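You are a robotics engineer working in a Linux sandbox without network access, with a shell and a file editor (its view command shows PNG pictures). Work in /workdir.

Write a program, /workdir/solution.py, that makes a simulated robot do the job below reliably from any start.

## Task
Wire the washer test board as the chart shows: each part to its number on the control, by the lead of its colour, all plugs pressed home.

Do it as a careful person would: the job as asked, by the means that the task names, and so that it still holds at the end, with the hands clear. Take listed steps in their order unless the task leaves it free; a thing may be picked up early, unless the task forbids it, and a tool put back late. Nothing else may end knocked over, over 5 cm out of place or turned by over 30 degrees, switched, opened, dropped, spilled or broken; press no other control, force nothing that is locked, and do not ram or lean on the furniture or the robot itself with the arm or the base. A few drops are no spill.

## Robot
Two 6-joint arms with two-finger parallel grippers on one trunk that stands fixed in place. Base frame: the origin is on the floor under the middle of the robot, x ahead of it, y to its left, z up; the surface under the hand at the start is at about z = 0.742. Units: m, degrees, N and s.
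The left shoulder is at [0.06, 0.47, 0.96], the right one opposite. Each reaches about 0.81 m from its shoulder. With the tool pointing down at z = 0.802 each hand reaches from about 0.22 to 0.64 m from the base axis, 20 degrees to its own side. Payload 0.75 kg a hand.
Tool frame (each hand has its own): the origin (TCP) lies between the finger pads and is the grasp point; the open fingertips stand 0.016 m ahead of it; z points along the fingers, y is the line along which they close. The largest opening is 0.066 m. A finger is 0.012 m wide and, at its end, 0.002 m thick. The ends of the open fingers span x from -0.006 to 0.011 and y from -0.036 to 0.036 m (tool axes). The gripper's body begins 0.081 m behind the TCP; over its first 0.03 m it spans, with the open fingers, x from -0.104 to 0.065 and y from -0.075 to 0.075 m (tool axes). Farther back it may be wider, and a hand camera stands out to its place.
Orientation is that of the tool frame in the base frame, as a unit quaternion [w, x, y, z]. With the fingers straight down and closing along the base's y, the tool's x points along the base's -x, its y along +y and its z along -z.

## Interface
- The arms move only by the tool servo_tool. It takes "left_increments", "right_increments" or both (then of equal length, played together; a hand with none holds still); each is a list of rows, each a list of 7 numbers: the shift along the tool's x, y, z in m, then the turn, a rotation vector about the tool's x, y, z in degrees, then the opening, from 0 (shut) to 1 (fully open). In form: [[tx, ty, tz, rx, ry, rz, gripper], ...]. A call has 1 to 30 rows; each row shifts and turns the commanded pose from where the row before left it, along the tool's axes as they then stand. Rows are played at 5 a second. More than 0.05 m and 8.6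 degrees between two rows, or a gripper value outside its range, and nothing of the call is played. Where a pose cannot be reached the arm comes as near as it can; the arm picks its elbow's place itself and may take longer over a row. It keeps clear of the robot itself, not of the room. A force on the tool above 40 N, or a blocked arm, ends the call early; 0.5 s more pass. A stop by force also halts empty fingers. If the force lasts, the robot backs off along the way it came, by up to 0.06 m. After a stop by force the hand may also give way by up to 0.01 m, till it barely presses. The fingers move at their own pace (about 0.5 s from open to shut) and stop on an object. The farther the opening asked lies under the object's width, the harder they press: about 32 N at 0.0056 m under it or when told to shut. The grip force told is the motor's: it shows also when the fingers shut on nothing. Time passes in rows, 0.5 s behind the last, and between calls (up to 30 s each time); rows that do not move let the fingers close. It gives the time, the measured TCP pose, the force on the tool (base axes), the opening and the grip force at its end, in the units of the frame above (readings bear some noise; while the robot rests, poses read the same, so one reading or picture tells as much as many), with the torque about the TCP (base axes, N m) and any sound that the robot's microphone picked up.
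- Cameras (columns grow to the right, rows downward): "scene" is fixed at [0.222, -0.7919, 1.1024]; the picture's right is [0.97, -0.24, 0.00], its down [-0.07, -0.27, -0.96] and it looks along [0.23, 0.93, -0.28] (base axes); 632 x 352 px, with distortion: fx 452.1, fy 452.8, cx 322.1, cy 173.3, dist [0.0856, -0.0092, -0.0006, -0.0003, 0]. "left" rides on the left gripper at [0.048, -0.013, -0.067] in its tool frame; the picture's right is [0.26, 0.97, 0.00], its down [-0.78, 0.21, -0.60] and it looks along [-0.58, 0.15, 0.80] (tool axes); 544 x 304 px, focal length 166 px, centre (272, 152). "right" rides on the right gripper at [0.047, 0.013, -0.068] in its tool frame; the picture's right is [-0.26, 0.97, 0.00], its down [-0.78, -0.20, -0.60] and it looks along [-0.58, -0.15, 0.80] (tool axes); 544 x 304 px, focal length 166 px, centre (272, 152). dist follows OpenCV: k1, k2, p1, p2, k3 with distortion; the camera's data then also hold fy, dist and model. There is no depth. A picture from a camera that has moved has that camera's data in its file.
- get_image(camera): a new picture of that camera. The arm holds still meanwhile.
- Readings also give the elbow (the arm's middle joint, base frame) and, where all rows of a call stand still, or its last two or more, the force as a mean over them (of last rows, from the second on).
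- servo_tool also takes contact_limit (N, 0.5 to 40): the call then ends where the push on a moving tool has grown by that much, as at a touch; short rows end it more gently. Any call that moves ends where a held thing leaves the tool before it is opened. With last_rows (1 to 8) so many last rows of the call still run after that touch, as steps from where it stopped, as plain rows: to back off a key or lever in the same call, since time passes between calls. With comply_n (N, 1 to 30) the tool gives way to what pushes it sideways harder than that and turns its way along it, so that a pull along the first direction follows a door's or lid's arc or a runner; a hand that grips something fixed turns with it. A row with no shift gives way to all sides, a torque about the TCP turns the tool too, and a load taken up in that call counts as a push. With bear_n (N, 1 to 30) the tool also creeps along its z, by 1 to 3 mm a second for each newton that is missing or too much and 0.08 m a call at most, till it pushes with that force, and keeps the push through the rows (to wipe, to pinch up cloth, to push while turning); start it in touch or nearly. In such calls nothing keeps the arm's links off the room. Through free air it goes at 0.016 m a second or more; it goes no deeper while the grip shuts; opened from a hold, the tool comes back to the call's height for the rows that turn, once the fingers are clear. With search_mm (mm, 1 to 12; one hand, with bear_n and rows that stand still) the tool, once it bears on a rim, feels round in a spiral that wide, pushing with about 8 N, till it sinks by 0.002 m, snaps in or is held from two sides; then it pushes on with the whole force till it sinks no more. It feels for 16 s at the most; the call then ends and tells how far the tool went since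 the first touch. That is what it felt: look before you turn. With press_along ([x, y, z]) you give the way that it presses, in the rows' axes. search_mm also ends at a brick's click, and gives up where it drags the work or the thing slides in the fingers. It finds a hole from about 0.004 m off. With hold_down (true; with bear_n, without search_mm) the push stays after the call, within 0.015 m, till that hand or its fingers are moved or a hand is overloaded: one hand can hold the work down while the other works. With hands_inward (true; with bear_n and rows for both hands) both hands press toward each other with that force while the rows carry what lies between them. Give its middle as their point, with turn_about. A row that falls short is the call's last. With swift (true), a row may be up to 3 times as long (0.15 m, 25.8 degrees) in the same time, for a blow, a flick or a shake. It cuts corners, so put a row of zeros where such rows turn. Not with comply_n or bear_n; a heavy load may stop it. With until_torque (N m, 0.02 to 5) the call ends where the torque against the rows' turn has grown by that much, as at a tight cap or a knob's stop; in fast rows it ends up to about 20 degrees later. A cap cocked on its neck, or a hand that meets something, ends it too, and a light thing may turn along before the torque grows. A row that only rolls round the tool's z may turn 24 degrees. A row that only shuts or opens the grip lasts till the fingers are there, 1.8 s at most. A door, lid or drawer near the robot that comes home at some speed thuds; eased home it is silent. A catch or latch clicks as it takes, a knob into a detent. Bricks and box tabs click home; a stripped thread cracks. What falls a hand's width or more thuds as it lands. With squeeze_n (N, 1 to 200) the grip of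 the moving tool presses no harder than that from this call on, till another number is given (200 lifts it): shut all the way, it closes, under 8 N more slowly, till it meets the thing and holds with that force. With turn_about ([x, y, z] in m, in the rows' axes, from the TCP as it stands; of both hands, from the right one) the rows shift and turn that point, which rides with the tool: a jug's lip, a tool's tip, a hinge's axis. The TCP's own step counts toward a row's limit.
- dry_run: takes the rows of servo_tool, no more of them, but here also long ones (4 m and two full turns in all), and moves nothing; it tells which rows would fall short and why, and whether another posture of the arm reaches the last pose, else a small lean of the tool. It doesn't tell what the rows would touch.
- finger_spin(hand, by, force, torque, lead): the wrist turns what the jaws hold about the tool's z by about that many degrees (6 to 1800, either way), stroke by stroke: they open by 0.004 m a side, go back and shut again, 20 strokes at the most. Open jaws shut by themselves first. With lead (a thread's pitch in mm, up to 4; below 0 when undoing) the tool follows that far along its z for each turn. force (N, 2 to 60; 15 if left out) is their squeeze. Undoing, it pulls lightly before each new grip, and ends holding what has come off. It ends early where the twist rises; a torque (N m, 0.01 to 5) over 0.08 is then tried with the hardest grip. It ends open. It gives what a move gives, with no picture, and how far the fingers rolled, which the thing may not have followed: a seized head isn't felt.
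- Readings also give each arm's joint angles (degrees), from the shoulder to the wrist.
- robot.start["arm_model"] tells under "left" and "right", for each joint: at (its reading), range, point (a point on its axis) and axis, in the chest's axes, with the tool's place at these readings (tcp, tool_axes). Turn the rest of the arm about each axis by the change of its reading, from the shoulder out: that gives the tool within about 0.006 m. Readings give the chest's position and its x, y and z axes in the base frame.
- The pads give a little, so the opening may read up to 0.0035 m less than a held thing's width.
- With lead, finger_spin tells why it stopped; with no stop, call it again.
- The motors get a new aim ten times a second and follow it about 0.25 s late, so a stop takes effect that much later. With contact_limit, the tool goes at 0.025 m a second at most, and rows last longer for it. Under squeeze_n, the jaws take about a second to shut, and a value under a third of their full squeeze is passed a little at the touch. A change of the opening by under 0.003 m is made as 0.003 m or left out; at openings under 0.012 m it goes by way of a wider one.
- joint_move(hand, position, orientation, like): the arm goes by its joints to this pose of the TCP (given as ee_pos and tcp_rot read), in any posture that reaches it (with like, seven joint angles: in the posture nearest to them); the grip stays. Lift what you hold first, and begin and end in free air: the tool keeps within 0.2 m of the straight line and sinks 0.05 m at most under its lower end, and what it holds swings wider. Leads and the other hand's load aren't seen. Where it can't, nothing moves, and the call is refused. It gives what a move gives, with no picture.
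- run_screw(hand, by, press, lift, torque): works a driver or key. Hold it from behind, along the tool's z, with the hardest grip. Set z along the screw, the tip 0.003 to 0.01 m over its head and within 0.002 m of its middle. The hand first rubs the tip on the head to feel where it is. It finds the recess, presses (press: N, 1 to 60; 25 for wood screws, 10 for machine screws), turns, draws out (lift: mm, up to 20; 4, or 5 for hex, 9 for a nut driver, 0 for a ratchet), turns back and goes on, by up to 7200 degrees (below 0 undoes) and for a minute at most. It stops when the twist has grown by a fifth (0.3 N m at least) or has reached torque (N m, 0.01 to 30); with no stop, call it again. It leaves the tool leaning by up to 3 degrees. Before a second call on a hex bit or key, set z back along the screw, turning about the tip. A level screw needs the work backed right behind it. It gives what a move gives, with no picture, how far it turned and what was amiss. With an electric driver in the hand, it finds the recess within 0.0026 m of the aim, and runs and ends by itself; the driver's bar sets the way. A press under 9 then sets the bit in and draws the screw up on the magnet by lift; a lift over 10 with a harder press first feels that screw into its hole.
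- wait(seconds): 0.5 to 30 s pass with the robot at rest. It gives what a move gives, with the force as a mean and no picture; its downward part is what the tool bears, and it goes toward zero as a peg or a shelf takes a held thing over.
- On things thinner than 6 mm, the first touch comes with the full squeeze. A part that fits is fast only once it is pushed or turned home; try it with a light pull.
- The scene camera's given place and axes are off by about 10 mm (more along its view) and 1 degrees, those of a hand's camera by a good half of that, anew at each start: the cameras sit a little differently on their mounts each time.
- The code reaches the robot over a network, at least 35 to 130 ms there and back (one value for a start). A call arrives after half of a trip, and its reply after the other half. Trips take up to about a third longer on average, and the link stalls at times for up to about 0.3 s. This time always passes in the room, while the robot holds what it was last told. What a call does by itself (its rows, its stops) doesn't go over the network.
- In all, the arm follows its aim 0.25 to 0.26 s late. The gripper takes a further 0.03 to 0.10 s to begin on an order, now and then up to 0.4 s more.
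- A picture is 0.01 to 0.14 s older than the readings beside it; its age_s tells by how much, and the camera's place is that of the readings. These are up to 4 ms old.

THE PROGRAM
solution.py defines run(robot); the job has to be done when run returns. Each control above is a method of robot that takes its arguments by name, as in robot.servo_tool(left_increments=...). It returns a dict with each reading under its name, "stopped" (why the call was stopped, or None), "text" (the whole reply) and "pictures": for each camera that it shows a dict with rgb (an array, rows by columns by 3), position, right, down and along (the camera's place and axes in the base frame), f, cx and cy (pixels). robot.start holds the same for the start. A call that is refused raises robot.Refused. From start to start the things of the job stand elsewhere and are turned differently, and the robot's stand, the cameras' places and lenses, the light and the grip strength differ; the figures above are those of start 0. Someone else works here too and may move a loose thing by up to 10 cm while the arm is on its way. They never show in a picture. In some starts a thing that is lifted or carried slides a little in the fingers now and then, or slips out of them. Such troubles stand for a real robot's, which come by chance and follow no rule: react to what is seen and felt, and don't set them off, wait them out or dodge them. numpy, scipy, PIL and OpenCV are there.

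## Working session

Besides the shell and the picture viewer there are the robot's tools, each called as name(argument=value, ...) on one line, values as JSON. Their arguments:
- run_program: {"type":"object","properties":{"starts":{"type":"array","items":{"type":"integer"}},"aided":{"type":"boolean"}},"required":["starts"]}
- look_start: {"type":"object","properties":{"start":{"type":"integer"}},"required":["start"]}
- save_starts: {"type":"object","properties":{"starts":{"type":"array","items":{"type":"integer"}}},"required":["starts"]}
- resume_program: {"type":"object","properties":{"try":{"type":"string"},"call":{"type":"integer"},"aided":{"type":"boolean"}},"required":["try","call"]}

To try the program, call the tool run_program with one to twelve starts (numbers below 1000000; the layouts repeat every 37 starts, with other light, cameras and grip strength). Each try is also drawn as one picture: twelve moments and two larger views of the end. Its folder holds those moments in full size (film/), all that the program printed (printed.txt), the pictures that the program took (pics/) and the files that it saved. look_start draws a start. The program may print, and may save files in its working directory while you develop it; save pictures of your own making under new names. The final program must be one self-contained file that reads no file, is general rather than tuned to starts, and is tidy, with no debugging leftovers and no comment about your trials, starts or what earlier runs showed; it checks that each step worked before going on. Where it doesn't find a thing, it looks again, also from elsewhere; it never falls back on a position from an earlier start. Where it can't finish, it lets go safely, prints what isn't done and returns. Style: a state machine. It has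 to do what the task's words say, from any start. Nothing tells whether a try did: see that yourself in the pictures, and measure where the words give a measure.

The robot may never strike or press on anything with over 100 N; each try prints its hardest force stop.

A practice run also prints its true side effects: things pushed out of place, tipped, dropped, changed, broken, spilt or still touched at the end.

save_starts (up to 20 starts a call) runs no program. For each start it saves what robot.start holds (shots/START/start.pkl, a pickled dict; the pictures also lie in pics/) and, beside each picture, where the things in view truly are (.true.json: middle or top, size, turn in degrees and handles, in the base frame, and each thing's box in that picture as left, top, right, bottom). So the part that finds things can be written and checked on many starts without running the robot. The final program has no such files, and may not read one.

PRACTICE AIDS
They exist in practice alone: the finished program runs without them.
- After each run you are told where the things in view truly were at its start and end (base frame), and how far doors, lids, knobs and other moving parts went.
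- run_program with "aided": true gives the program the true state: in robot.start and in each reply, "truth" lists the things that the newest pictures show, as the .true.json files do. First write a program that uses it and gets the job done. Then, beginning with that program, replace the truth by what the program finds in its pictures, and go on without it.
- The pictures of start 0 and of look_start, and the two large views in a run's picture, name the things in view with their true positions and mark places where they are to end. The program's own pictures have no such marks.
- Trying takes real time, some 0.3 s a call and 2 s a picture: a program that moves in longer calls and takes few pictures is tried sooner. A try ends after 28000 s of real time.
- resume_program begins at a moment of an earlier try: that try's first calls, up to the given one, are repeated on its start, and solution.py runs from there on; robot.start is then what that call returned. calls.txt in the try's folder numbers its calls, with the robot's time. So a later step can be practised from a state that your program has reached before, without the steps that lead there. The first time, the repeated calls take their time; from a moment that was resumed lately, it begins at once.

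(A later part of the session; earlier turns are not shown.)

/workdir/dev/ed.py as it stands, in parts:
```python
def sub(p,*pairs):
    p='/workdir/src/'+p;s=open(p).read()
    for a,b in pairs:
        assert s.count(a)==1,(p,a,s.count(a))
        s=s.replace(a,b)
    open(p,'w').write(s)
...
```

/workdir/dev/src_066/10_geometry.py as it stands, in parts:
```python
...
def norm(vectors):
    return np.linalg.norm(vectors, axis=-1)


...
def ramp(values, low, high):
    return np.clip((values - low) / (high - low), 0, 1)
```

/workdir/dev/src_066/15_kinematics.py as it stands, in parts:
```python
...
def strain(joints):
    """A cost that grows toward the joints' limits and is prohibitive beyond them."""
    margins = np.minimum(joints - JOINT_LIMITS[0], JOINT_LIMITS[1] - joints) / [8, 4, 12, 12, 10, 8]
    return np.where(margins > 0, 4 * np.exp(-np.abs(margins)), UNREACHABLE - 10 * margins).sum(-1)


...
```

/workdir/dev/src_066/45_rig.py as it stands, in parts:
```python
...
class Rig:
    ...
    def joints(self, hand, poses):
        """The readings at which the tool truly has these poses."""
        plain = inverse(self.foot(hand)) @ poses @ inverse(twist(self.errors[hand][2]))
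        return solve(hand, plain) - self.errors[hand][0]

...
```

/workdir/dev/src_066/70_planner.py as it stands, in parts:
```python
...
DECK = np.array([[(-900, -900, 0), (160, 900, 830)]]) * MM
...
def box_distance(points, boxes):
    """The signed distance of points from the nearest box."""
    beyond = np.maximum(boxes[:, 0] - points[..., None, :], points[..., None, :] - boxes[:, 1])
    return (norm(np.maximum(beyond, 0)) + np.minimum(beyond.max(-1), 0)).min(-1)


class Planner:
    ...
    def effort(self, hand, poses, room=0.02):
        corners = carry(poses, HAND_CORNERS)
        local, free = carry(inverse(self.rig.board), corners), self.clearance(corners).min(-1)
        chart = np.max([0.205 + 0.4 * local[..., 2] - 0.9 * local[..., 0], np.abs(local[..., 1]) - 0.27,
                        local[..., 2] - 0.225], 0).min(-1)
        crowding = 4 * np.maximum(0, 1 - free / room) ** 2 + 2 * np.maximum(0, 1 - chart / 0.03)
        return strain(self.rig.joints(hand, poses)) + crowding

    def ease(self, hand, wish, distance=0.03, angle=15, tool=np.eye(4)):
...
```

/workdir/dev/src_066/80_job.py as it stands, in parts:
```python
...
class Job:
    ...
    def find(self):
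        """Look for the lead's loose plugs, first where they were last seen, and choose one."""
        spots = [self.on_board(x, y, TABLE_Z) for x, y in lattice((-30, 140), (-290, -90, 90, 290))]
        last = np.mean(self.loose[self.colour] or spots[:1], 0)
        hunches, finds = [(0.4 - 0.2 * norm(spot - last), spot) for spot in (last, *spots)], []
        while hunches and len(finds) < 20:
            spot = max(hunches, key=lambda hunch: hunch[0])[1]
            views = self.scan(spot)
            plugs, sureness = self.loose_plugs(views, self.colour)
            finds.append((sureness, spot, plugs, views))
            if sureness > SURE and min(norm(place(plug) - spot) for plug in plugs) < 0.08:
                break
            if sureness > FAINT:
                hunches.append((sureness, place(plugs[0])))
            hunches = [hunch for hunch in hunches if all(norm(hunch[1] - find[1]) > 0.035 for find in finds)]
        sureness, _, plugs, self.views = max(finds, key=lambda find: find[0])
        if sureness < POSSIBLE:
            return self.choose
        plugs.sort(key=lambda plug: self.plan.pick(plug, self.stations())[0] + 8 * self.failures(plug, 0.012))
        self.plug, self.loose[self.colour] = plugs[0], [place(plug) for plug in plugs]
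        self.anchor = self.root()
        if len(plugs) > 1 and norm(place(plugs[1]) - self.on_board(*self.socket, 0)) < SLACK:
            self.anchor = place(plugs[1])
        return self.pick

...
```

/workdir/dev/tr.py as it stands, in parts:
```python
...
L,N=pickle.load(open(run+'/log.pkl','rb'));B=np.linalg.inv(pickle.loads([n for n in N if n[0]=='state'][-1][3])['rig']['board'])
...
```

```bash
cd /workdir; sed -n 288,365p src/80_job.py; cat dev/debug.py; cat dev/build.py; cat dev/ed.py
```

```text
    def press_home(self, pose, lag):
        """While the tip is in the mouth, press harder and straighter till it snaps, and once more; then ease off."""
        hardest = 14
        for force, depth in ((12, 0.8), (16, 1.8), (20, 2.2), (24, 2.5), (28, 2.5), (20, 2.5)):
            if "snap" not in self.arms.sounds and depth * MM < self.depth() < 11 * MM:
                self.press(pose, lag, force)
                lag, hardest = lag + 0.5 * self.arms.side_load(self.holder), max(hardest, force)
        if "snap" not in self.arms.sounds:
            self.press(pose, lag, -3, 0)
        if "snap" in self.arms.sounds:
            self.press(pose, lag, min(hardest + 4, 28))
            self.press(pose, lag, -3, 0)
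            self.arms.sounds.remove("snap")
            self.snapped.add(self.socket)

    def pull_out(self, pose, lag):
        """Draw the held plug out of its socket again; False if it does not come."""
        for force in (-16, -25, -34, -42):
            self.press(pose, lag, force)
            if self.depth() < 0:
                self.arms.move({self.holder: shift(0.03 * Z) @ pose}, 0.3, lag)
                self.measure_held([self.holder])
                self.arms.sounds.discard("pop")
                self.begun.remove(self.socket)
                return True
        self.press(pose, lag, 3, 0)
        return False

    def face_socket(self, hand, grip):
        """Open a hand, and bring it over the socket unless it is there."""
        pose = self.plan.socket_pose(self.socket) @ grip
        self.rest(OTHER[hand])
        self.holder = None
        self.arms.grip(hand, OPEN)
        if apart(self.arms.pose(hand), pose)[0] > 0.03:
            self.go({hand: backed(pose, 0.05)})
            self.arms.move({hand: backed(pose, 0.015)}, 0.4)

    def seize(self, hand, plug, grip):
        """Shut a hand on a plug that stands in the socket; gives the arm's lag."""
        for distance in (0.012, 0):
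            self.arms.move({hand: backed(plug @ grip, distance)}, 0.4)
        if not self.arms.settle(hand, plug @ grip, Z):
            raise Mishap("the fingers do not get round the plug")
        lag = self.arms.lag(hand)
        self.shut_on(hand, plug, ("wide", "across"))
        return lag

    # States

    def survey(self):
        """Calibrate the cameras and the arms on the board, and note where the leads lie."""
        arms, rig, views = self.arms, self.rig, []
        arms.opening = {hand: FULL_GAP for hand in HANDS}
        arms.move({hand: self.rest_pose(hand) for hand in HANDS})
        for hand, side in SIDE.items():
            self.first_sight(hand)
            for x, y, z, yaw, tilt, roll in ((30, 100, 160, 30, -5, 0), (0, 60, 130, -15, 25, 0),
                                             (70, 80, 170, -70, 0, 0), (-20, 120, 250, -80, 70, 100),
                                             (60, 200, 250, -110, 60, 140), (130, 230, 150, -80, 5, 0),
                                             (30, 260, 140, -95, 0, 0), (-50, 230, 150, -60, 0, 0)):
                wish = tool_pose(np.array([x, y * side, z]) * MM, yaw * side, tilt) @ turn(Z, -roll * side)
                views.append(self.look_from(hand, rig.board @ wish))
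                rig.learn(views[-1], doubt=4)
            note("survey", hand, len(rig.sightings[hand]))  #D
            self.rest(hand)
        for view in views:
            view.pose = rig.tool(view.hand, view.joints) @ rig.mount[view.hand]
        for colour in SOCKETS:
            self.loose[colour] = [place(plug) for plug in self.loose_plugs(views, colour)[0]]
        return self.choose

    def choose(self):
        """Take up the next empty socket, of each lead the outer one first."""
        if "pop" in self.arms.sounds:
            return self.inspect
        for most in (3, MOST_TRIES):
            for colour in ORDER:
import pickle as _pk, time as _tm, zlib as _zl
_run=run
NOTES=[]
TRACE=[]
def note(*a):
    f=lambda x:('%.3g'%x if isinstance(x,float) else '['+' '.join('%.1f'%v if abs(v)<20 else '%.0f'%v for v in x)+']' if isinstance(x,np.ndarray) else str(x))
    t=[o['time'] for _,_,o in SPY.log if 'time' in o][-1]
    TRACE.append('%d t%.0f '%(len(SPY.log)-1,t)+' '.join(map(f,a)))
def mmdeg(T): return untwist(T)/([MM]*3+[DEG]*3)
def shot(tag,views,pose):
    for v in views: NOTES.append(('shot',tag,v.index,inverse(v.pose)@pose,v.pose))
def snap(job,name):
    NOTES.append(('state',name,len(SPY.log)-1,_pk.dumps(dict(rig=vars(job.rig),arms={k:v for k,v in vars(job.arms).items() if k in('aim','slack','opening')},job={k:v for k,v in vars(job).items() if k not in('rig','arms','plan','views','bearings','angles')}))))
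class _Spy:
    def __init__(s,r): s.r=r;s.start=r.start;s.Refused=r.Refused;s.log=[('start',{},r.start)]
    def __getattr__(s,n):
        f=getattr(s.r,n)
        def g(**k):
            try: o=f(**k)
            except s.Refused as e:
                s.log.append((n,dict(k),{'refused':str(e)}));raise
            s.log.append((n,dict(k),o));return o
        return g
def run(robot):
    np.set_printoptions(suppress=True,linewidth=220,precision=3)
    spy=_Spy(robot);t=_tm.time();c=_tm.process_time()
    globals()['SPY']=spy
    try: _run(spy)
    finally:
        L=[]
        for n,k,o in spy.log:
            o=dict(o)
            if o.get('pictures'): o['pictures']={c_:dict(p,rgb=cv2.imencode('.png',np.asarray(p['rgb']))[1]) for c_,p in o['pictures'].items()}
            L.append((n,k,o))
        open('trace.txt','w').write('\n'.join(TRACE)+'\n')
        _pk.dump((L,NOTES),open('log.pkl','wb'))
        print('real %.0f s, cpu %.0f s, pics %d'%(_tm.time()-t,_tm.process_time()-c,sum(n=='get_image' for n,_,_ in L)))
def resume(job,robot):
    if 'RESUME' not in globals(): return None
    _,name,blob=min(RESUME,key=lambda r:norm(np.r_[robot.start['left_ee_pos'],robot.start['right_ee_pos']]-r[0]));d=_pk.loads(blob)
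    vars(job.rig).update(d['rig']);vars(job.arms).update(d['arms']);seated=d['job'].pop('seated');vars(job).update(d['job']);job.seated.update(seated);job.views=[]
    return getattr(job,name)
"""build solution.py from src/*.py; --debug (log), --main file, --set 'code', --resume run_dir index (state at or before log index)"""
import sys,glob,pickle
a=sys.argv[1:]
src=''.join(open(f).read() for f in sorted(glob.glob('/workdir/src/*.py')))
if '--main' in a: src+='\n\n'+open(a[a.index('--main')+1]).read()
if '--set' in a: src+='\n\n'+a[a.index('--set')+1]+'\n'
if '--resume' in a:
    i=a.index('--resume');R=[]
    for run,idx in zip(a[i+1::2],a[i+2::2]):
        L,N=pickle.load(open(run+'/log.pkl','rb'))
        st=[n for n in N if n[0]=='state' and n[2]<=int(idx)][-1];o=[o for _,_,o in L[:st[2]+1] if 'left_ee_pos' in o][-1]
        R.append((list(o['left_ee_pos'])+list(o['right_ee_pos']),st[1],st[3]));print('resume state',run,st[1],'log index',st[2])
    src+='\nRESUME=%r\n'%(R,)
if '--debug' in a: src+='\n\n'+open('/workdir/dev/debug.py').read()
else: src=''.join(l for l in src.splitlines(True) if not l.rstrip().endswith('#D'))
open('/workdir/solution.py','w').write(src)
compile(src,'solution.py','exec')
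print(len(src.splitlines()),'lines')
def sub(p,*pairs):
    p='/workdir/src/'+p;s=open(p).read()
    for a,b in pairs:
        assert s.count(a)==1,(p,a,s.count(a))
        s=s.replace(a,b)
    open(p,'w').write(s)
def between(p,a,b,new):
    p='/workdir/src/'+p;s=open(p).read();i=s.index(a);j=s.index(b,i+1) if b else len(s)
    open(p,'w').write(s[:i]+new+s[j:])
```

```bash
cd /workdir; cat src/10_geometry.py src/15_kinematics.py; cat src/30_camera.py; free -g; nproc
```

```text
import itertools

import cv2
import numpy as np
from scipy.optimize import least_squares
from scipy.spatial.transform import Rotation

MM = 0.001
DEG = np.pi / 180
X, Y, Z = np.eye(3)
HANDS = ("left", "right")
OTHER = {"left": "right", "right": "left"}


# ---------------------------------------------------------------- geometry

def twist(values):
    """The 4 x 4 pose(s) of a shift (m) and a rotation vector (rad)."""
    values = np.asarray(values, float)
    flat = values.reshape(-1, 6)
    poses = np.tile(np.eye(4), (len(flat), 1, 1))
    poses[:, :3, :3] = Rotation.from_rotvec(flat[:, 3:]).as_matrix()
    poses[:, :3, 3] = flat[:, :3]
    return poses.reshape(values.shape[:-1] + (4, 4))


def untwist(poses):
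    flat = poses.reshape(-1, 4, 4)
    turns = Rotation.from_matrix(flat[:, :3, :3]).as_rotvec()
    return np.c_[flat[:, :3, 3], turns].reshape(poses.shape[:-2] + (6,))


def shift(vectors):
    poses = np.tile(np.eye(4), np.shape(vectors)[:-1] + (1, 1))
    poses[..., :3, 3] = vectors
    return poses


def turn(axis, degrees):
    """The pose(s) turned about a unit axis."""
    angle = np.asarray(degrees, float)[..., None, None] * DEG
    cross = np.zeros((4, 4))
    cross[[2, 0, 1], [1, 2, 0]] = axis
    cross -= cross.T
    return np.eye(4) + np.sin(angle) * cross + (1 - np.cos(angle)) * (cross @ cross)


def inverse(poses):
    return np.linalg.inv(poses)


def carry(poses, points):
    """Points (n x 3) taken through one pose or through each of several."""
    return points @ np.swapaxes(poses[..., :3, :3], -1, -2) + poses[..., None, :3, 3]


def place(pose):
    return pose[..., :3, 3]


def put(pose, position):
    """The same orientation at another position."""
    return shift(position - place(pose)) @ pose


def norm(vectors):
    return np.linalg.norm(vectors, axis=-1)


def unit(vectors):
    return vectors / np.maximum(norm(vectors), 1e-12)[..., None]


def heading(vectors):
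    return np.arctan2(vectors[..., 1], vectors[..., 0]) / DEG


def wrap(degrees, period=360):
    return (degrees + period / 2) % period - period / 2


def apart(first, second):
    """Distance (m) and angle (degrees) between two poses."""
    step = untwist(inverse(first) @ second)
    return norm(step[..., :3]), norm(step[..., 3:]) / DEG


def lattice(*axes):
    return np.stack(np.meshgrid(*axes, indexing="ij"), -1).reshape(-1, len(axes)).astype(float)


def ramp(values, low, high):
    return np.clip((values - low) / (high - low), 0, 1)


# ---------------------------------------------------------------- arm kinematics

SIDE = {"left": 1, "right": -1}
SHOULDER = {"left": np.array([0.06, 0.47, 0.96]), "right": np.array([0.06, -0.47, 0.96])}
UPPER_ARM, FOREARM, HAND_LENGTH, ELBOW_CRANK = 0.30585, 0.3, 0.19973, 11.227
JOINT_LIMITS = np.array([[-60, -70, 16, -165, 12, -167], [120, 67.5, 160, 165, 120, 167]])
UNREACHABLE = 100


def tool_pose(position, yaw=0.0, tilt=0.0):
    """Fingers down, then raised by tilt toward the heading yaw, the camera below them."""
    return shift(position) @ turn(Z, yaw) @ turn(Y, 180 - tilt)


def links(hand, joints):
    """The frames of the six joints and of the tool, for rows of joint angles."""
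    angles, sign = np.moveaxis(np.asarray(joints, float), -1, 0), -SIDE[hand]
    base = shift(SHOULDER[hand]) @ turn(Z, sign * angles[0])
    shoulder = base @ turn(Y, angles[1] + ELBOW_CRANK)
    elbow = shoulder @ shift(UPPER_ARM * Z) @ turn(Y, angles[2] - ELBOW_CRANK)
    forearm = elbow @ shift(FOREARM * Z) @ turn(Z, sign * angles[3])
    wrist = forearm @ turn(Y, angles[4])
    flange = wrist @ turn(Z, sign * angles[5])
    return base, shoulder, elbow, forearm, wrist, flange, flange @ shift(HAND_LENGTH * Z)


def forward(hand, joints):
    return links(hand, joints)[-1]


def jacobian(hand, joints):
    """How the TCP shifts for a degree of each joint."""
    places = place(forward(hand, joints[..., None, :] + np.vstack([np.zeros(6), np.eye(6) * 0.01])))
    return np.swapaxes(places[..., 1:, :] - places[..., :1, :], -1, -2) / 0.01


def solve(hand, poses):
    """The joint angles for these tool poses; the elbow of a pose out of reach lies beyond its limit."""
    wrist = place(poses) - poses[..., :3, 2] * HAND_LENGTH - SHOULDER[hand]
    span, sign = np.clip(norm(wrist), 0.05, UPPER_ARM + FOREARM - 1e-6), -SIDE[hand]
    bend = np.arccos((span ** 2 - UPPER_ARM ** 2 - FOREARM ** 2) / (2 * UPPER_ARM * FOREARM)) / DEG
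    lift = np.arccos((span ** 2 + UPPER_ARM ** 2 - FOREARM ** 2) / (2 * span * UPPER_ARM))
    lean = (np.arccos(unit(wrist)[..., 2]) - lift) / DEG
    rest = turn(Y, -lean - bend) @ turn(Z, -heading(wrist)) @ poses
    return np.stack([sign * heading(wrist), lean - ELBOW_CRANK, bend + ELBOW_CRANK - (norm(wrist) - span) / MM,
                     sign * heading(rest[..., :2, 2]), np.arccos(np.clip(rest[..., 2, 2], -1, 1)) / DEG,
                     sign * heading(rest[..., 2, :2] * [-1, 1])], -1)


def strain(joints):
    """A cost that grows toward the joints' limits and is prohibitive beyond them."""
    margins = np.minimum(joints - JOINT_LIMITS[0], JOINT_LIMITS[1] - joints) / [8, 4, 12, 12, 10, 8]
    return np.where(margins > 0, 4 * np.exp(-np.abs(margins)), UNREACHABLE - 10 * margins).sum(-1)


def straight(hand, start, end):
    """Joint waypoints that keep the TCP on a straight line while the wrist turns evenly."""
    route = np.linspace(start, end, 17)
    line = np.linspace(*place(forward(hand, route[[0, -1]])), 17)
    inner = route[1:-1]
    for _ in range(8):
        misses = line[1:-1] - place(forward(hand, inner))
        steps = np.linalg.pinv(jacobian(hand, inner)[..., :3], 0.05) @ misses[..., None]
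        inner[:, :3] = np.clip(inner[:, :3] + np.clip(steps[..., 0], -12, 12), *JOINT_LIMITS[:, :3])
    return route[1:]


# ---------------------------------------------------------------- hand cameras

# Convex pieces of one finger: tool x, distance from the gripping face, tool z (mm).
FINGER_PIECES = [
    [(8.5, 0, 16.8), (-0.5, -0.5, 15.5), (8.5, 2, 16), (-25, 6, -50), (-24, 7, -56), (20, 4.5, -38),
     (20, 25.5, -38), (-25, 25.5, -50), (19.5, 7, -57)],
    [(x, y, z) for x, z in ((19.5, -37), (24.2, -41.9), (26.4, -44.6), (27.5, -47.1), (27.6, -50.3),
                            (26.3, -53.2), (24.2, -55.6), (19.5, -57.5)) for y in (5.5, 26)],
    [(x, y, z) for x in (19.5, -19) for y in (7, 26) for z in (-56, -74)],
]


def finger_outline(gap, length):
    """The ends of both fingers, and their outer edges over the given share of their length."""
    outline = Outline()
    for side in (1, -1):
        for start, end, share, dark in (((8.5, 1.7, 16), (17.9, 21.1, -30), length, -X),
                                        ((-0.5, -0.3, 15.2), (-22, 5.7, -42), length, side * Y),
                                        ((-0.5, -0.3, 15.5), (8.5, 0, 16.8), 1, -Z)):
            start, end = ((np.array(point) + Y * gap / MM / 2) * [1, side, 1] for point in (start, end))
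            outline.line(start, start + (end - start) * share, 1.5, dark)
    return outline


def picture_pose(picture):
    pose = shift(picture["position"])
    axes = np.array([picture["right"], picture["down"], picture["along"]]).T
    pose[:3, :3] = Rotation.from_matrix(axes).as_matrix()
    return pose


class View:
    """One picture of a hand camera, with the state of its arm."""

    def __init__(self, picture, hand, joints, gap):
        self.hand, self.joints, self.gap = hand, joints, gap
        self.focal = picture["f"]
        self.centre = np.array([picture["cx"], picture["cy"]]) - 0.5
        self.rgb = cv2.GaussianBlur(np.asarray(picture["rgb"], np.float32), (0, 0), 0.6)
        self.clear = np.pad(np.ones(np.array(self.rgb.shape[:2]) - 6, np.float32), 3)
        self.pose = self.told_pose = picture_pose(picture)
        logs = np.log(self.rgb + 8)
        self.light = logs.mean(-1)
        self.chroma = logs[..., ::2] - logs[..., 1:2]
        self.chroma -= self.grey_point()
        self.maps = {}

    def grey_point(self):
        """The colour cast: the commonest nearly neutral chroma."""
        chroma = self.chroma[::4, ::4][self.light[::4, ::4] > 4]
        grey = np.zeros(2, np.float32)
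        for width in (0.15, 0.12, 0.1, 0.08, 0.08):
            weights = np.exp(-0.5 * (norm(chroma - grey) / width) ** 2)
            grey = weights @ chroma / (weights.sum() + 1)
        return grey

    def project(self, points):
        """Pixels of points in the camera's frame; those behind it land far outside."""
        depth = points[..., 2:]
        return np.where(depth > 0, points[..., :2], 1) / np.maximum(depth, 1e-4) * self.focal + self.centre

    def pixels(self, points):
        return self.project(carry(inverse(self.pose), points))

    def rays(self, pixels):
        flat = (pixels - self.centre) / self.focal
        return unit(np.c_[flat, np.ones(len(flat))]) @ self.pose[:3, :3].T

    def mask_fingers(self, mount):
        covered = np.zeros(self.clear.shape, np.uint8)
        for piece in FINGER_PIECES:
            for side in (1, -1):
                points = carry(inverse(mount), (np.array(piece) * MM + Y * self.gap / 2) * [1, side, 1])
                points[:, 2] = np.maximum(points[:, 2], MM)
                cv2.fillConvexPoly(covered, cv2.convexHull(self.project(points).round().astype(np.int32)), 1)
        self.clear *= 1 - cv2.dilate(covered, np.ones((5, 5), np.uint8))


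def fit_mount(views, mount):
    """The camera's true pose in the tool frame, from the open fingers' edges; and the fit's share."""
    spread = np.diag([5 * MM] * 3 + [0.5 * DEG] * 3)

    def in_camera(_, values):
        return inverse(mount @ twist(values))

    tips, whole = (finger_outline(views[0].gap, length) for length in (0.5, 1))
    starts = lattice(*[(-8, 0, 8)] * 3, [0], [0], [0]) * MM
    rough = (fit_edges(views, tips, in_camera, spread, (20, 8), start).values for start in starts)
    fit = max((fit_edges(views, whole, in_camera, spread, (6, 3), start) for start in rough), key=lambda fit: fit.share)
    return mount @ twist(fit.values), fit.share
               total        used        free      shared  buff/cache   available
Mem:               3           0           3           0           0           3
Swap:              0           0           0
2
```

```bash
cd /workdir; dmesg 2>/dev/null | grep -i -E "oom|killed" | tail -3; cat /sys/fs/cgroup/memory.events 2>/dev/null; grep -n "maps" src/*.py
cat > /tmp/e.py <<'EOF'
exec(open('/workdir/dev/ed.py').read())
sub('80_job.py',("""            finds.append((sureness, spot, plugs, views))
""","""            if all(sureness >= find[0] for find in finds):
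                self.views = views
            finds.append((sureness, spot, plugs))
"""),("sureness, _, plugs, self.views = max(finds","sureness, _, plugs = max(finds"))
sub('70_planner.py',("""        return strain(self.rig.joints(hand, poses)) + crowding
""","""        crowding += 12 * ramp(box_distance(corners, DECK).min(-1), 0.032, 0)
        return strain(self.rig.joints(hand, poses)) + crowding
"""))
p='/workdir/dev/debug.py';s=open(p).read()
s=s.replace("""            s.log.append((n,dict(k),o));return o
""","""            s.log.append((n,dict(k),_pack(o)));return o
""").replace("s.log=[('start',{},r.start)]","s.log=[('start',{},_pack(r.start))]").replace("""class _Spy:""","""def _pack(o):
    o=dict(o)
    if o.get('pictures'): o['pictures']={c_:dict(p,rgb=cv2.imencode('.png',np.asarray(p['rgb']))[1]) for c_,p in o['pictures'].items()}
    return o
class _Spy:""").replace("""        L=[]
        for n,k,o in spy.log:
            o=dict(o)
            if o.get('pictures'): o['pictures']={c_:dict(p,rgb=cv2.imencode('.png',np.asarray(p['rgb']))[1]) for c_,p in o['pictures'].items()}
            L.append((n,k,o))
""","""        L=spy.log
""").replace("""pics %d'%(_tm.time()-t,_tm.process_time()-c,sum(n=='get_image' for n,_,_ in L)))""","""pics %d, rss %d MB'%(_tm.time()-t,_tm.process_time()-c,sum(n=='get_image' for n,_,_ in L),__import__('resource').getrusage(0).ru_maxrss/1024))""")
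open(p,'w').write(s)
EOF
python3 /tmp/e.py; cat dev/st.sh; cat dev/tr.py; ls runs | tail -20; du -sh runs; df -h /workdir | tail -1
```

```text
src/30_camera.py:48:        self.maps = {}
src/60_plugs.py:36:    if colour not in view.maps:
src/60_plugs.py:43:        view.maps = {colour: np.dstack(layers).astype(np.float32)}
src/60_plugs.py:44:    return view.maps[colour]
python3 /workdir/dev/stats.py "$@" | sed -E 's/\|[0-9]+[a-z]{3}[PC]:s{1,3}pp[WN]m[WN]{0,2}hS?\.{1,4}!\.!<[-0-9.]+> //g; s/(<[-0-9.]+>){10} I10/I10/' | cut -c1-420
"""tr.py run a b : trace lines with true plug places (board frame) of the colour in work"""
import sys,pickle,numpy as np
run,a,b='/workdir/runs/'+sys.argv[1],int(sys.argv[2]),int(sys.argv[3])
L,N=pickle.load(open(run+'/log.pkl','rb'));B=np.linalg.inv(pickle.loads([n for n in N if n[0]=='state'][-1][3])['rig']['board'])
for l in open(run+'/trace.txt'):
    w=l.split();i=int(w[0])
    if w[2] in('=====','seen'): c=w[3]
    if a<=i<=b and w[2] not in('board','survey'):
        t=''
        if w[2]=='seen':
            P={tuple(t['centre']):t for j in (i,i-2) for t in L[j][2].get('truth') or [] if t['name']==c+' plug'}
            t=' TRUE '+' '.join('%s t%d'%((B@np.r_[k,1]*1000)[:3].round().astype(int),t.get('tilt',0)) for k,t in P.items())
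        print(l.strip()[:150].replace('; the commanded pose','')+t)
065_start282
065_start284
065_start285
065_start290
065_start291
065_start293
065_start295
066_start259
066_start261
066_start262
066_start264
066_start265
066_start267
066_start269
066_start271
066_start272
066_start273
066_start274
066_start275
067_start14
14G	runs
/dev/vda        252G   17G   65G  21% /
```

```bash
cd /workdir; grep -h " pick " runs/0{51,60,64,65,66}_*/trace.txt | awk '{print $6}' | sort -g | awk '{a[NR]=$1} END{print NR; for(p=50;p<100;p+=5) printf "%d:%s ",p,a[int(NR*p/100)]; print a[int(NR*.98)],a[int(NR*.99)],a[NR]}'; grep " pick " runs/0{51,60,64,65,66}_*/trace.txt | awk '$6>9' | sed 's/runs.//; s/.trace.txt//' | cut -c1-130 | head -60
```

```text
1255
50:0.414 55:0.481 60:0.555 65:0.643 70:0.8 75:0.989 80:1.31 85:1.67 90:2.37 95:3.59 4.78 10.3 139
051_start156:465 t797 MISHAP pick a pose was out of reach
051_start162:118 t210 MISHAP pick stopped in row 1 (right hand): the force on the tool passed its limit at 45 N (the readings are 
051_start162:135 t238 MISHAP pick stopped in row 1 (right hand): the force on the tool passed its limit at 42 N (the readings are 
064_start248:742 t1299 pick left 0.397 10.5 [51 198 -33] [-44 -27 -26] [-3.9 90 3.9]
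064_start251:220 t376 pick right 0.806 12.4 [194 -191 -38] [56 -0.5 -12.3] [15.7 -89 15.7]
064_start251:222 t378 pick right 0.799 12.2 [193 -191 -38] [56 0.4 -11.9] [15.7 -89 15.7]
065_start285:719 t1278 pick left 0.726 107 [154 205 -38] [57 3.5 -0.8] [-27 -87 -27]
065_start285:777 t1356 pick left 0.7 27.7 [155 206 -37] [57 3.8 -0.6] [-119 15.7 119]
065_start285:779 t1357 pick left 0.707 107 [154 206 -37] [57 4.1 -2.3] [-105 9.2 136]
066_start273:117 t222 pick right 0.738 10.3 [27 -263 -34] [-40 -41 -4.7] [-77 -44 -100]
066_start273:205 t360 MISHAP pick a pose was out of reach
066_start274:568 t998 pick left 0.732 13 [225 228 -41] [-57 2.6 -2.1] [-102 -27 -117]
066_start274:570 t1000 pick left 0.712 13.1 [225 229 -40] [-57 1.8 -3.2] [-102 -27 -117]
066_start274:589 t1036 pick left 0.71 16.4 [238 222 -40] [57 -3.8 -1.6] [22 -80 25]
066_start274:591 t1038 pick left 0.701 18.2 [238 223 -40] [57 -2.3 -2.6] [25 -80 29]
066_start274:660 t1150 pick left 0.667 27.6 [253 215 -42] [57 -3.4 -2.1] [29 -79 33]
066_start274:662 t1152 pick left 0.683 26.3 [253 216 -41] [57 -2.9 -2.4] [29 -79 33]
066_start274:967 t1656 pick left 0.595 139 [277 209 -39] [57 -4.4 -0.3] [24 -65 35]
```

```bash
cd /workdir; cat > /tmp/far.py <<'EOF'
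import glob,pickle,numpy as np,json,os
S={'l':np.array([.06,.47]),'r':np.array([.06,-.47])}
rows=[]
for d in sorted(glob.glob('/workdir/shots/*'),key=lambda s:int(s.split('/')[-1])):
    P={}
    for f in glob.glob(d+'/**/*.true.json',recursive=True):
        j=json.load(open(f))
        T=j if isinstance(j,list) else j.get('things',j)
        for t in T:
            if 'plug' in t['name']: P[tuple(t['centre'])]=t['name']
    r=sorted([(round(min(np.linalg.norm(np.array(k[:2])-s) for s in S.values()),3),n.split()[0]) for k,n in P.items()])[::-1]
    print(d.split('/')[-1],len(P),r[:2],end=' | ')
EOF
python3 /tmp/far.py | sed 's/np.float64//g'; echo; python3 dev/tr.py 066_start274 0 1100 | grep -E "yellow" | cut -c1-220 | head -12
```

```text
0 10 [((0.604), 'green'), ((0.558), 'green')] | 1 10 [((0.584), 'yellow'), ((0.581), 'green')] | 2 10 [((0.522), 'yellow'), ((0.481), 'yellow')] | 3 10 [((0.584), 'yellow'), ((0.542), 'yellow')] | 4 9 [((0.632), 'yellow'), ((0.603), 'yellow')] | 5 10 [((0.539), 'yellow'), ((0.498), 'green')] | 6 10 [((0.656), 'yellow'), ((0.61), 'yellow')] | 7 9 [((0.512), 'yellow'), ((0.487), 'green')] | 8 10 [((0.554), 'yellow'), ((0.508), 'yellow')] | 9 10 [((0.56), 'yellow'), ((0.52), 'yellow')] | 10 10 [((0.636), 'yellow'), ((0.589), 'yellow')] | 11 10 [((0.492), 'green'), ((0.445), 'green')] | 12 10 [((0.62), 'yellow'), ((0.619), 'green')] | 13 10 [((0.513), 'yellow'), ((0.473), 'yellow')] | 14 9 [((0.511), 'yellow'), ((0.477), 'yellow')] | 15 10 [((0.552), 'yellow'), ((0.525), 'green')] | 16 10 [((0.587), 'green'), ((0.553), 'yellow')] | 17 10 [((0.669), 'yellow'), ((0.632), 'yellow')] | 18 10 [((0.648), 'yellow'), ((0.6), 'yellow')] | 19 10 [((0.559), 'green'), ((0.513), 'yellow')] | 20 10 [((0.595), 'green'), ((0.577), 'yellow')] | 21 10 [((0.696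), 'yellow'), ((0.656), 'yellow')] | 22 10 [((0.696), 'green'), ((0.657), 'green')] | 23 10 [((0.518), 'green'), ((0.495), 'green')] | 24 10 [((0.548), 'green'), ((0.533), 'yellow')] | 25 10 [((0.597), 'green'), ((0.593), 'yellow')] | 26 10 [((0.563), 'yellow'), ((0.523), 'yellow')] | 27 10 [((0.689), 'yellow'), ((0.643), 'yellow')] | 28 10 [((0.491), 'yellow'), ((0.454), 'yellow')] | 29 10 [((0.512), 'green'), ((0.47), 'green')] | 30 10 [((0.569), 'yellow'), ((0.523), 'yellow')] | 31 10 [((0.543), 'yellow'), ((0.511), 'yellow')] | 32 10 [((0.63), 'yellow'), ((0.585), 'yellow')] | 33 10 [((0.6), 'green'), ((0.555), 'green')] | 34 10 [((0.571), 'green'), ((0.541), 'yellow')] | 35 10 [((0.59), 'yellow'), ((0.577), 'green')] | 36 10 [((0.642), 'green'), ((0.597), 'green')] | 37 10 [((0.604), 'green'), ((0.558), 'green')] | 38 10 [((0.584), 'yellow'), ((0.581), 'green')] | 39 10 [((0.522), 'yellow'), ((0.481), 'yellow')] | 
47 t66 seen yellow [270 210 -40 67] [225 228 -40 69] [225 232 -39 39] [270 212 -39 38] [267 211 -40 30] TRUE [221 235 -39] t90 [265 217 -39] t90
560 t984 ===== yellow (0, 144) left
566 t991 seen yellow [225 228 -41 73] [269 210 -41 70] [225 230 -39 37] [263 216 -33 60] [225 229 -41 45] TRUE [221 235 -39] t90 [265 217 -39] t90
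581 t1022 ===== yellow (0, 144) left
587 t1028 seen yellow [238 224 -39 60] [266 213 -38 63] [238 225 -39 34] [232 230 -32 56] [236 222 -37 30] TRUE [234 229 -39] t90 [265 217 -39] t90
602 t1057 ===== yellow (0, 144) left
608 t1066 seen yellow [272 210 -39 56] [256 216 -36 48] [274 216 -39 40] [254 214 -39 36] [271 214 -40 40] TRUE [249 223 -39] t90 [270 215 -39] t90
614 t1077 seen yellow [268 214 -36 54] [253 216 -41 57] [252 218 -37 48] [268 213 -40 40] [261 220 -33 35] TRUE [249 223 -39] t90 [270 215 -39] t90
620 t1085 seen yellow [253 215 -42 63] [272 216 -38 43] [256 217 -41 41] [265 213 -45 27] [270 212 -42 31] TRUE [249 223 -39] t90 [270 215 -39] t90
632 t1104 seen yellow [258 216 -45 48] [255 220 -40 37] [270 216 -46 28] [270 209 -40 45] [264 215 -42 51] TRUE [249 223 -39] t90 [270 215 -39] t90
671 t1172 ===== yellow (134.7, 52) left
677 t1181 seen yellow [299 206 -39 56] [278 209 -36 42] [283 214 -36 48] [295 208 -39 40] [298 208 -40 41] TRUE [275 215 -39] t90 [297 211 -39] t90
```

```bash
cd /workdir; cat > /tmp/y.py <<'EOF'
import pickle,numpy as np,sys,glob
for run in sys.argv[1:]:
    L,N=pickle.load(open('/workdir/runs/'+run+'/log.pkl','rb'))
    last=None
    print(run,int(run.split('start')[1])%37)
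    for i,(n,k,o) in enumerate(L[:570]):
        P=sorted({tuple(t['centre']) for t in o.get('truth') or [] if t['name']=='yellow plug'})
        if len(P)==2 and (last is None or np.abs(np.array(P)-last).max()>.004): print(i,n,P);last=np.array(P)
        if i==0: print([(t['name'],t.get('centre') or t.get('top')) for t in o['truth'] if 'board' in t['name']][:1])
EOF
python3 /tmp/y.py 066_start274; ls -d runs/*_start{15,52,89,126,163,200,237} 2>/dev/null; ls shots/15 shots/15/pics; python3 -c "
import json,glob
for s in (15,21,22):
  print(s,{(t['name'],tuple(t.get('centre') or t.get('top'))) for f in glob.glob('/workdir/shots/%d/**/*.true.json'%s,recursive=True) for t in json.load(open(f)) if t['name'] in('yellow plug',) or 'board' in t['name']})"
```

```text
066_start274 15
0 start [(0.685, 0.192, 0.754), (0.731, 0.179, 0.754)]
[]
runs/051_start163
shots/15:
pics
start.pkl

shots/15/pics:
000_left.json
000_left.png
000_left.true.json
000_right.json
000_right.png
000_right.true.json
000_scene.json
000_scene.png
000_scene.true.jsonTraceback (most recent call last):
  File "<string>", line 4, in <module>
    print(s,{(t['name'],tuple(t.get('centre') or t.get('top'))) for f in glob.glob('/workdir/shots/%d/**/*.true.json'%s,recursive=True) for t in json.load(open(f)) if t['name'] in('yellow plug',) or 'board' in t['name']})
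                                                                                                                                                                       ~^^^^^^^^
TypeError: string indices must be integers, not 'str'
```

```bash
cd /workdir; python3 /tmp/y.py 051_start163; python3 -c "
import json,glob
for s in (15,21,22):
  print(s,{(t['name'],tuple(t.get('centre') or t.get('top'))) for f in glob.glob('/workdir/shots/%d/**/*.true.json'%s,recursive=True) for t in json.load(open(f))['things'] if t['name'] in('yellow plug',) or 'board' in t['name']})"; ls runs/066_start274; head -c 1500 runs/066_start274/printed.txt
```

```text
051_start163 15
0 start [(0.525, 0.275, 0.751), (0.571, 0.261, 0.751)]
[]
521 servo_tool [(0.521, 0.284, 0.807), (0.571, 0.261, 0.751)]
523 servo_tool [(0.404, 0.086, 1.237), (0.482, 0.118, 0.899)]
524 servo_tool [(0.404, 0.086, 1.237), (0.454, 0.135, 0.894)]
545 servo_tool [(0.28, 0.446, 1.125), (0.359, 0.406, 0.866)]
546 wait [(0.28, 0.446, 1.125), (0.325, 0.468, 0.848)]
547 servo_tool [(0.312, 0.171, 0.901), (0.324, 0.405, 0.758)]
549 servo_tool [(0.312, 0.165, 0.842), (0.33, 0.398, 0.751)]
551 servo_tool [(0.31, 0.166, 0.825), (0.33, 0.398, 0.751)]
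552 servo_tool [(0.31, 0.166, 0.816), (0.33, 0.398, 0.751)]
553 servo_tool [(0.311, 0.166, 0.811), (0.33, 0.397, 0.751)]
556 servo_tool [(0.311, 0.166, 0.803), (0.33, 0.397, 0.751)]
15 {('yellow plug', (0.571, 0.261, 0.74)), ('yellow plug', (0.525, 0.275, 0.74))}
21 {('yellow plug', (0.704, 0.206, 0.754)), ('yellow plug', (0.657, 0.197, 0.754))}
22 {('yellow plug', (0.567, 0.4, 0.753)), ('yellow plug', (0.526, 0.373, 0.753))}
calls.txt
film
film.png
log.pkl
pics
printed.txt
solution.py
trace.txt
In lift: the plug has slipped out
Not done: the yellow lead is not plugged into the coin drop.
Not done: the yellow lead is not plugged into control 2.
real 3149 s, cpu 249 s, pics 526
```

```bash
cd /workdir; cat > /tmp/z.py <<'EOF'
import pickle,numpy as np,sys,glob,json
def ref(s): return {(t['name'],tuple(t['centre'][:2])) for f in glob.glob('/workdir/shots/%d/**/*.true.json'%s,recursive=True) for t in json.load(open(f))['things'] if 'plug' in t['name']}
R=[ref(s) for s in range(37)]
for run in sorted(glob.glob('/workdir/runs/06[0456]_*/log.pkl')+glob.glob('/workdir/runs/051_*/log.pkl')):
    L,N=pickle.load(open(run,'rb'));s=int(run.split('start')[1].split('/')[0])
    P={(t['name'],tuple(t['centre'][:2])) for t in L[0][2]['truth'] if 'plug' in t['name']}
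    d=[max(min(np.linalg.norm(np.subtract(p,q)) for m,q in r if m==n) for n,p in P) for r in R]
    if d[s%37]>.06: print(s,s%37,round(d[s%37],3),np.argmin(d),round(min(d),3));print(sorted(P));print(sorted(R[s%37]))
EOF
python3 /tmp/z.py
```

```text
156 8 0.113 14 0.105
[('black plug', (0.335, 0.32)), ('black plug', (0.383, 0.316)), ('blue plug', (0.235, 0.359)), ('blue plug', (0.283, 0.359)), ('green plug', (0.355, -0.179)), ('green plug', (0.403, -0.177)), ('red plug', (0.238, -0.187)), ('red plug', (0.281, -0.166)), ('yellow plug', (0.434, 0.338)), ('yellow plug', (0.482, 0.332))]
[('black plug', (0.433, 0.267)), ('black plug', (0.481, 0.262)), ('blue plug', (0.333, 0.305)), ('blue plug', (0.381, 0.306)), ('green plug', (0.454, -0.232)), ('green plug', (0.502, -0.23)), ('red plug', (0.336, -0.24)), ('red plug', (0.38, -0.22)), ('yellow plug', (0.533, 0.284)), ('yellow plug', (0.58, 0.278))]
160 12 0.1 24 0.063
[('black plug', (0.351, 0.23)), ('black plug', (0.39, 0.257)), ('blue plug', (0.202, 0.213)), ('blue plug', (0.248, 0.197)), ('green plug', (0.492, -0.262)), ('green plug', (0.539, -0.258)), ('red plug', (0.303, -0.269)), ('red plug', (0.344, -0.294)), ('yellow plug', (0.496, 0.233)), ('yellow plug', (0.542, 0.247))]
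[('black plug', (0.45, 0.237)), ('black plug', (0.49, 0.264)), ('blue plug', (0.302, 0.22)), ('blue plug', (0.348, 0.204)), ('green plug', (0.591, -0.256)), ('green plug', (0.639, -0.251)), ('red plug', (0.402, -0.262)), ('red plug', (0.443, -0.287)), ('yellow plug', (0.595, 0.24)), ('yellow plug', (0.641, 0.253))]
164 16 0.112 31 0.074
[('black plug', (0.303, 0.196)), ('black plug', (0.351, 0.193)), ('blue plug', (0.208, 0.214)), ('blue plug', (0.254, 0.201)), ('green plug', (0.458, -0.309)), ('green plug', (0.504, -0.297)), ('red plug', (0.29, -0.362)), ('red plug', (0.336, -0.351)), ('yellow plug', (0.422, 0.165)), ('yellow plug', (0.467, 0.18))]
[('black plug', (0.398, 0.255)), ('black plug', (0.446, 0.252)), ('blue plug', (0.303, 0.273)), ('blue plug', (0.349, 0.261)), ('green plug', (0.553, -0.25)), ('green plug', (0.599, -0.237)), ('red plug', (0.385, -0.303)), ('red plug', (0.431, -0.291)), ('yellow plug', (0.516, 0.224)), ('yellow plug', (0.562, 0.239))]
263 4 0.104 30 0.081
[('black plug', (0.355, 0.239)), ('black plug', (0.4, 0.224)), ('blue plug', (0.237, 0.252)), ('blue plug', (0.279, 0.229)), ('green plug', (0.455, -0.319)), ('green plug', (0.5, -0.304)), ('red plug', (0.282, -0.27)), ('red plug', (0.329, -0.279)), ('yellow plug', (0.582, 0.145)), ('yellow plug', (0.628, 0.158))]
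[('black plug', (0.305, 0.189)), ('black plug', (0.351, 0.173)), ('blue plug', (0.188, 0.201)), ('blue plug', (0.23, 0.178)), ('green plug', (0.405, -0.369)), ('green plug', (0.451, -0.355)), ('red plug', (0.233, -0.32)), ('yellow plug', (0.532, 0.094)), ('yellow plug', (0.578, 0.108))]
290 31 0.112 30 0.052
[('black plug', (0.4, 0.231)), ('black plug', (0.448, 0.227)), ('blue plug', (0.298, 0.252)), ('blue plug', (0.343, 0.27)), ('green plug', (0.515, -0.276)), ('green plug', (0.561, -0.264)), ('red plug', (0.331, -0.273)), ('red plug', (0.375, -0.292)), ('yellow plug', (0.519, 0.253)), ('yellow plug', (0.566, 0.264))]
[('black plug', (0.344, 0.134)), ('black plug', (0.392, 0.13)), ('blue plug', (0.242, 0.156)), ('blue plug', (0.287, 0.173)), ('green plug', (0.459, -0.373)), ('green plug', (0.506, -0.361)), ('red plug', (0.275, -0.37)), ('red plug', (0.319, -0.389)), ('yellow plug', (0.463, 0.156)), ('yellow plug', (0.51, 0.167))]
271 12 0.1 24 0.063
[('black plug', (0.351, 0.23)), ('black plug', (0.39, 0.257)), ('blue plug', (0.202, 0.213)), ('blue plug', (0.248, 0.197)), ('green plug', (0.492, -0.262)), ('green plug', (0.539, -0.258)), ('red plug', (0.303, -0.269)), ('red plug', (0.344, -0.294)), ('yellow plug', (0.496, 0.233)), ('yellow plug', (0.542, 0.247))]
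[('black plug', (0.45, 0.237)), ('black plug', (0.49, 0.264)), ('blue plug', (0.302, 0.22)), ('blue plug', (0.348, 0.204)), ('green plug', (0.591, -0.256)), ('green plug', (0.639, -0.251)), ('red plug', (0.402, -0.262)), ('red plug', (0.443, -0.287)), ('yellow plug', (0.595, 0.24)), ('yellow plug', (0.641, 0.253))]
272 13 0.113 20 0.03
[('black plug', (0.458, 0.281)), ('black plug', (0.499, 0.277)), ('blue plug', (0.361, 0.31)), ('blue plug', (0.409, 0.306)), ('green plug', (0.537, -0.26)), ('green plug', (0.581, -0.28)), ('red plug', (0.346, -0.224)), ('red plug', (0.393, -0.234)), ('yellow plug', (0.559, 0.252)), ('yellow plug', (0.606, 0.254))]
[('black plug', (0.354, 0.238)), ('black plug', (0.396, 0.235)), ('blue plug', (0.257, 0.267)), ('blue plug', (0.305, 0.264)), ('green plug', (0.433, -0.303)), ('green plug', (0.477, -0.323)), ('red plug', (0.243, -0.267)), ('red plug', (0.29, -0.276)), ('yellow plug', (0.455, 0.209)), ('yellow plug', (0.503, 0.211))]
274 15 0.181 21 0.056
[('black plug', (0.48, 0.221)), ('black plug', (0.524, 0.238)), ('blue plug', (0.343, 0.175)), ('blue plug', (0.391, 0.171)), ('green plug', (0.642, -0.326)), ('green plug', (0.677, -0.293)), ('red plug', (0.411, -0.337)), ('red plug', (0.456, -0.319)), ('yellow plug', (0.685, 0.192)), ('yellow plug', (0.731, 0.179))]
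[('black plug', (0.319, 0.303)), ('black plug', (0.364, 0.321)), ('blue plug', (0.183, 0.258)), ('blue plug', (0.231, 0.253)), ('green plug', (0.482, -0.243)), ('green plug', (0.517, -0.211)), ('red plug', (0.251, -0.255)), ('red plug', (0.295, -0.236)), ('yellow plug', (0.525, 0.275)), ('yellow plug', (0.571, 0.261))]
275 16 0.112 31 0.074
[('black plug', (0.303, 0.196)), ('black plug', (0.351, 0.193)), ('blue plug', (0.208, 0.214)), ('blue plug', (0.254, 0.201)), ('green plug', (0.458, -0.309)), ('green plug', (0.504, -0.297)), ('red plug', (0.29, -0.362)), ('red plug', (0.336, -0.351)), ('yellow plug', (0.422, 0.165)), ('yellow plug', (0.467, 0.18))]
[('black plug', (0.398, 0.255)), ('black plug', (0.446, 0.252)), ('blue plug', (0.303, 0.273)), ('blue plug', (0.349, 0.261)), ('green plug', (0.553, -0.25)), ('green plug', (0.599, -0.237)), ('red plug', (0.385, -0.303)), ('red plug', (0.431, -0.291)), ('yellow plug', (0.516, 0.224)), ('yellow plug', (0.562, 0.239))]
```

save_starts(starts=[40,41,42,43,44,45,46,47,48,49,50,51,52,53,54,55,56,57,58,59])

```text
shots/40: start.pkl, pics/000_scene.true.json, pics/000_right.true.json, pics/000_left.true.json
shots/41: start.pkl, pics/000_scene.true.json, pics/000_right.true.json, pics/000_left.true.json
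shots/42: start.pkl, pics/000_scene.true.json, pics/000_right.true.json, pics/000_left.true.json
shots/43: start.pkl, pics/000_scene.true.json, pics/000_right.true.json, pics/000_left.true.json
shots/44: start.pkl, pics/000_scene.true.json, pics/000_right.true.json, pics/000_left.true.json
shots/45: start.pkl, pics/000_scene.true.json, pics/000_right.true.json, pics/000_left.true.json
shots/46: start.pkl, pics/000_scene.true.json, pics/000_right.true.json, pics/000_left.true.json
shots/47: start.pkl, pics/000_scene.true.json, pics/000_right.true.json, pics/000_left.true.json
shots/48: start.pkl, pics/000_scene.true.json, pics/000_right.true.json, pics/000_left.true.json
shots/49: start.pkl, pics/000_scene.true.json, pics/000_right.true.json, pics/000_left.true.json
shots/50: start.pkl, pics/000_scene.true.json, pics/000_right.true.json, pics/000_left.true.json
shots/51: start.pkl, pics/000_scene.true.json, pics/000_right.true.json, pics/000_left.true.json
shots/52: start.pkl, pics/000_scene.true.json, pics/000_right.true.json, pics/000_left.true.json
shots/53: start.pkl, pics/000_scene.true.json, pics/000_right.true.json, pics/000_left.true.json
shots/54: start.pkl, pics/000_scene.true.json, pics/000_right.true.json, pics/000_left.true.json
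shots/55: start.pkl, pics/000_scene.true.json, pics/000_right.true.json, pics/000_left.true.json
shots/56: start.pkl, pics/000_scene.true.json, pics/000_right.true.json, pics/000_left.true.json
shots/57: start.pkl, pics/000_scene.true.json, pics/000_right.true.json, pics/000_left.true.json
shots/58: start.pkl, pics/000_scene.true.json, pics/000_right.true.json, pics/000_left.true.json
shots/59: start.pkl, pics/000_scene.true.json, pics/000_right.true.json, pics/000_left.true.json
```

```bash
cd /workdir; cat > /tmp/z2.py <<'EOF'
import pickle,numpy as np,sys,glob,json,os
def ref(s): return {(t['name'],tuple(t['centre'][:2])) for f in glob.glob('/workdir/shots/%d/**/*.true.json'%s,recursive=True) for t in json.load(open(f))['things'] if 'plug' in t['name']}
C=pickle.load(open('/tmp/C.pkl','rb')) if os.path.exists('/tmp/C.pkl') else {}
for d in glob.glob('/workdir/shots/*'): s=int(d.split('/')[-1]);C[s]=ref(s)
for run in sorted(glob.glob('/workdir/runs/0*/log.pkl')):
    s=int(run.split('start')[1].split('/')[0].split('_')[0])
    if s in C: continue
    try: L,N=pickle.load(open(run,'rb'))
    except Exception: continue
    if L[0][2]['time']>1: continue
    C[s]={(t['name'],tuple(t['centre'][:2])) for t in L[0][2]['truth'] if 'plug' in t['name']}
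pickle.dump(C,open('/tmp/C.pkl','wb'))
y=lambda s:np.array(sorted(p for n,p in C[s] if n=='green plug')[0])
for l in range(37): print(l,' '.join('%d:%d,%d'%(s,*((y(s)-y(l))*100).round()) for s in sorted(C) if s%37==l and s!=l))
EOF
python3 /tmp/z2.py
```

```text
0 37:0,0 222:0,0 259:0,0
1 38:0,0 75:0,0 112:0,0 186:0,0 260:0,0
2 39:0,0 150:10,10 224:0,0 261:0,0
3 40:0,0 151:0,0 225:0,0 262:0,0
4 41:0,0 115:10,10 152:0,0 189:0,0 263:5,5
5 42:0,0 153:0,0 227:0,0 264:0,0
6 43:0,0 80:0,0 117:0,0 154:0,0 191:0,0 265:0,0
7 44:0,0 155:5,0 192:0,0 266:5,0
8 45:-10,5 156:-10,5
9 46:0,0 157:0,0 268:0,0
10 47:0,0 158:0,0 269:0,0
11 48:5,0 159:0,0 270:5,0
12 49:-10,-1 160:-10,-1 271:-10,-1
13 50:0,0 161:0,0 198:0,0 272:10,4
14 51:0,0 162:0,0 273:0,0
15 52:0,0 163:0,0 274:16,-8
16 53:0,0 164:-10,-6 275:-10,-6
17 54:0,0 91:0,0 128:0,0 165:0,0 202:0,0
18 55:0,0 166:0,0
19 56:0,0 241:0,0
20 57:-5,-5 94:-5,-5 205:0,0
21 58:0,0 132:0,0 206:0,0
22 59:0,0 96:0,0 133:0,0 207:0,0
23 245:0,0 282:0,0
24 246:0,0
25 247:0,0 284:0,0
26 248:0,0 285:0,0
27 64:0,0 101:0,0 138:0,0 212:0,0
28 250:0,0
29 251:0,0
30 252:0,0
31 290:6,10
32 291:0,0
33 70:0,0 107:0,0 218:0,0
34 293:0,0
35 72:-5,-5 109:0,0 146:0,0 220:0,0
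36 73:0,0 295:0,0
```

save_starts(starts=[300,301,302,303,304,305,306,307,308,309,310,311,312,313,314,315,316,317,318,319])

```text
shots/300: start.pkl, pics/000_scene.true.json, pics/000_right.true.json, pics/000_left.true.json
shots/301: start.pkl, pics/000_scene.true.json, pics/000_right.true.json, pics/000_left.true.json
shots/302: start.pkl, pics/000_scene.true.json, pics/000_right.true.json, pics/000_left.true.json
shots/303: start.pkl, pics/000_scene.true.json, pics/000_right.true.json, pics/000_left.true.json
shots/304: start.pkl, pics/000_scene.true.json, pics/000_right.true.json, pics/000_left.true.json
shots/305: start.pkl, pics/000_scene.true.json, pics/000_right.true.json, pics/000_left.true.json
shots/306: start.pkl, pics/000_scene.true.json, pics/000_right.true.json, pics/000_left.true.json
shots/307: start.pkl, pics/000_scene.true.json, pics/000_right.true.json, pics/000_left.true.json
shots/308: start.pkl, pics/000_scene.true.json, pics/000_right.true.json, pics/000_left.true.json
shots/309: start.pkl, pics/000_scene.true.json, pics/000_right.true.json, pics/000_left.true.json
shots/310: start.pkl, pics/000_scene.true.json, pics/000_right.true.json, pics/000_left.true.json
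shots/311: start.pkl, pics/000_scene.true.json, pics/000_right.true.json, pics/000_left.true.json
shots/312: start.pkl, pics/000_scene.true.json, pics/000_right.true.json, pics/000_left.true.json
shots/313: start.pkl, pics/000_scene.true.json, pics/000_right.true.json, pics/000_left.true.json
shots/314: start.pkl, pics/000_scene.true.json, pics/000_right.true.json, pics/000_left.true.json
shots/315: start.pkl, pics/000_scene.true.json, pics/000_right.true.json, pics/000_left.true.json
shots/316: start.pkl, pics/000_scene.true.json, pics/000_right.true.json, pics/000_left.true.json
shots/317: start.pkl, pics/000_scene.true.json, pics/000_right.true.json, pics/000_left.true.json
shots/318: start.pkl, pics/000_scene.true.json, pics/000_right.true.json, pics/000_left.true.json
shots/319: start.pkl, pics/000_scene.true.json, pics/000_right.true.json, pics/000_left.true.json
```

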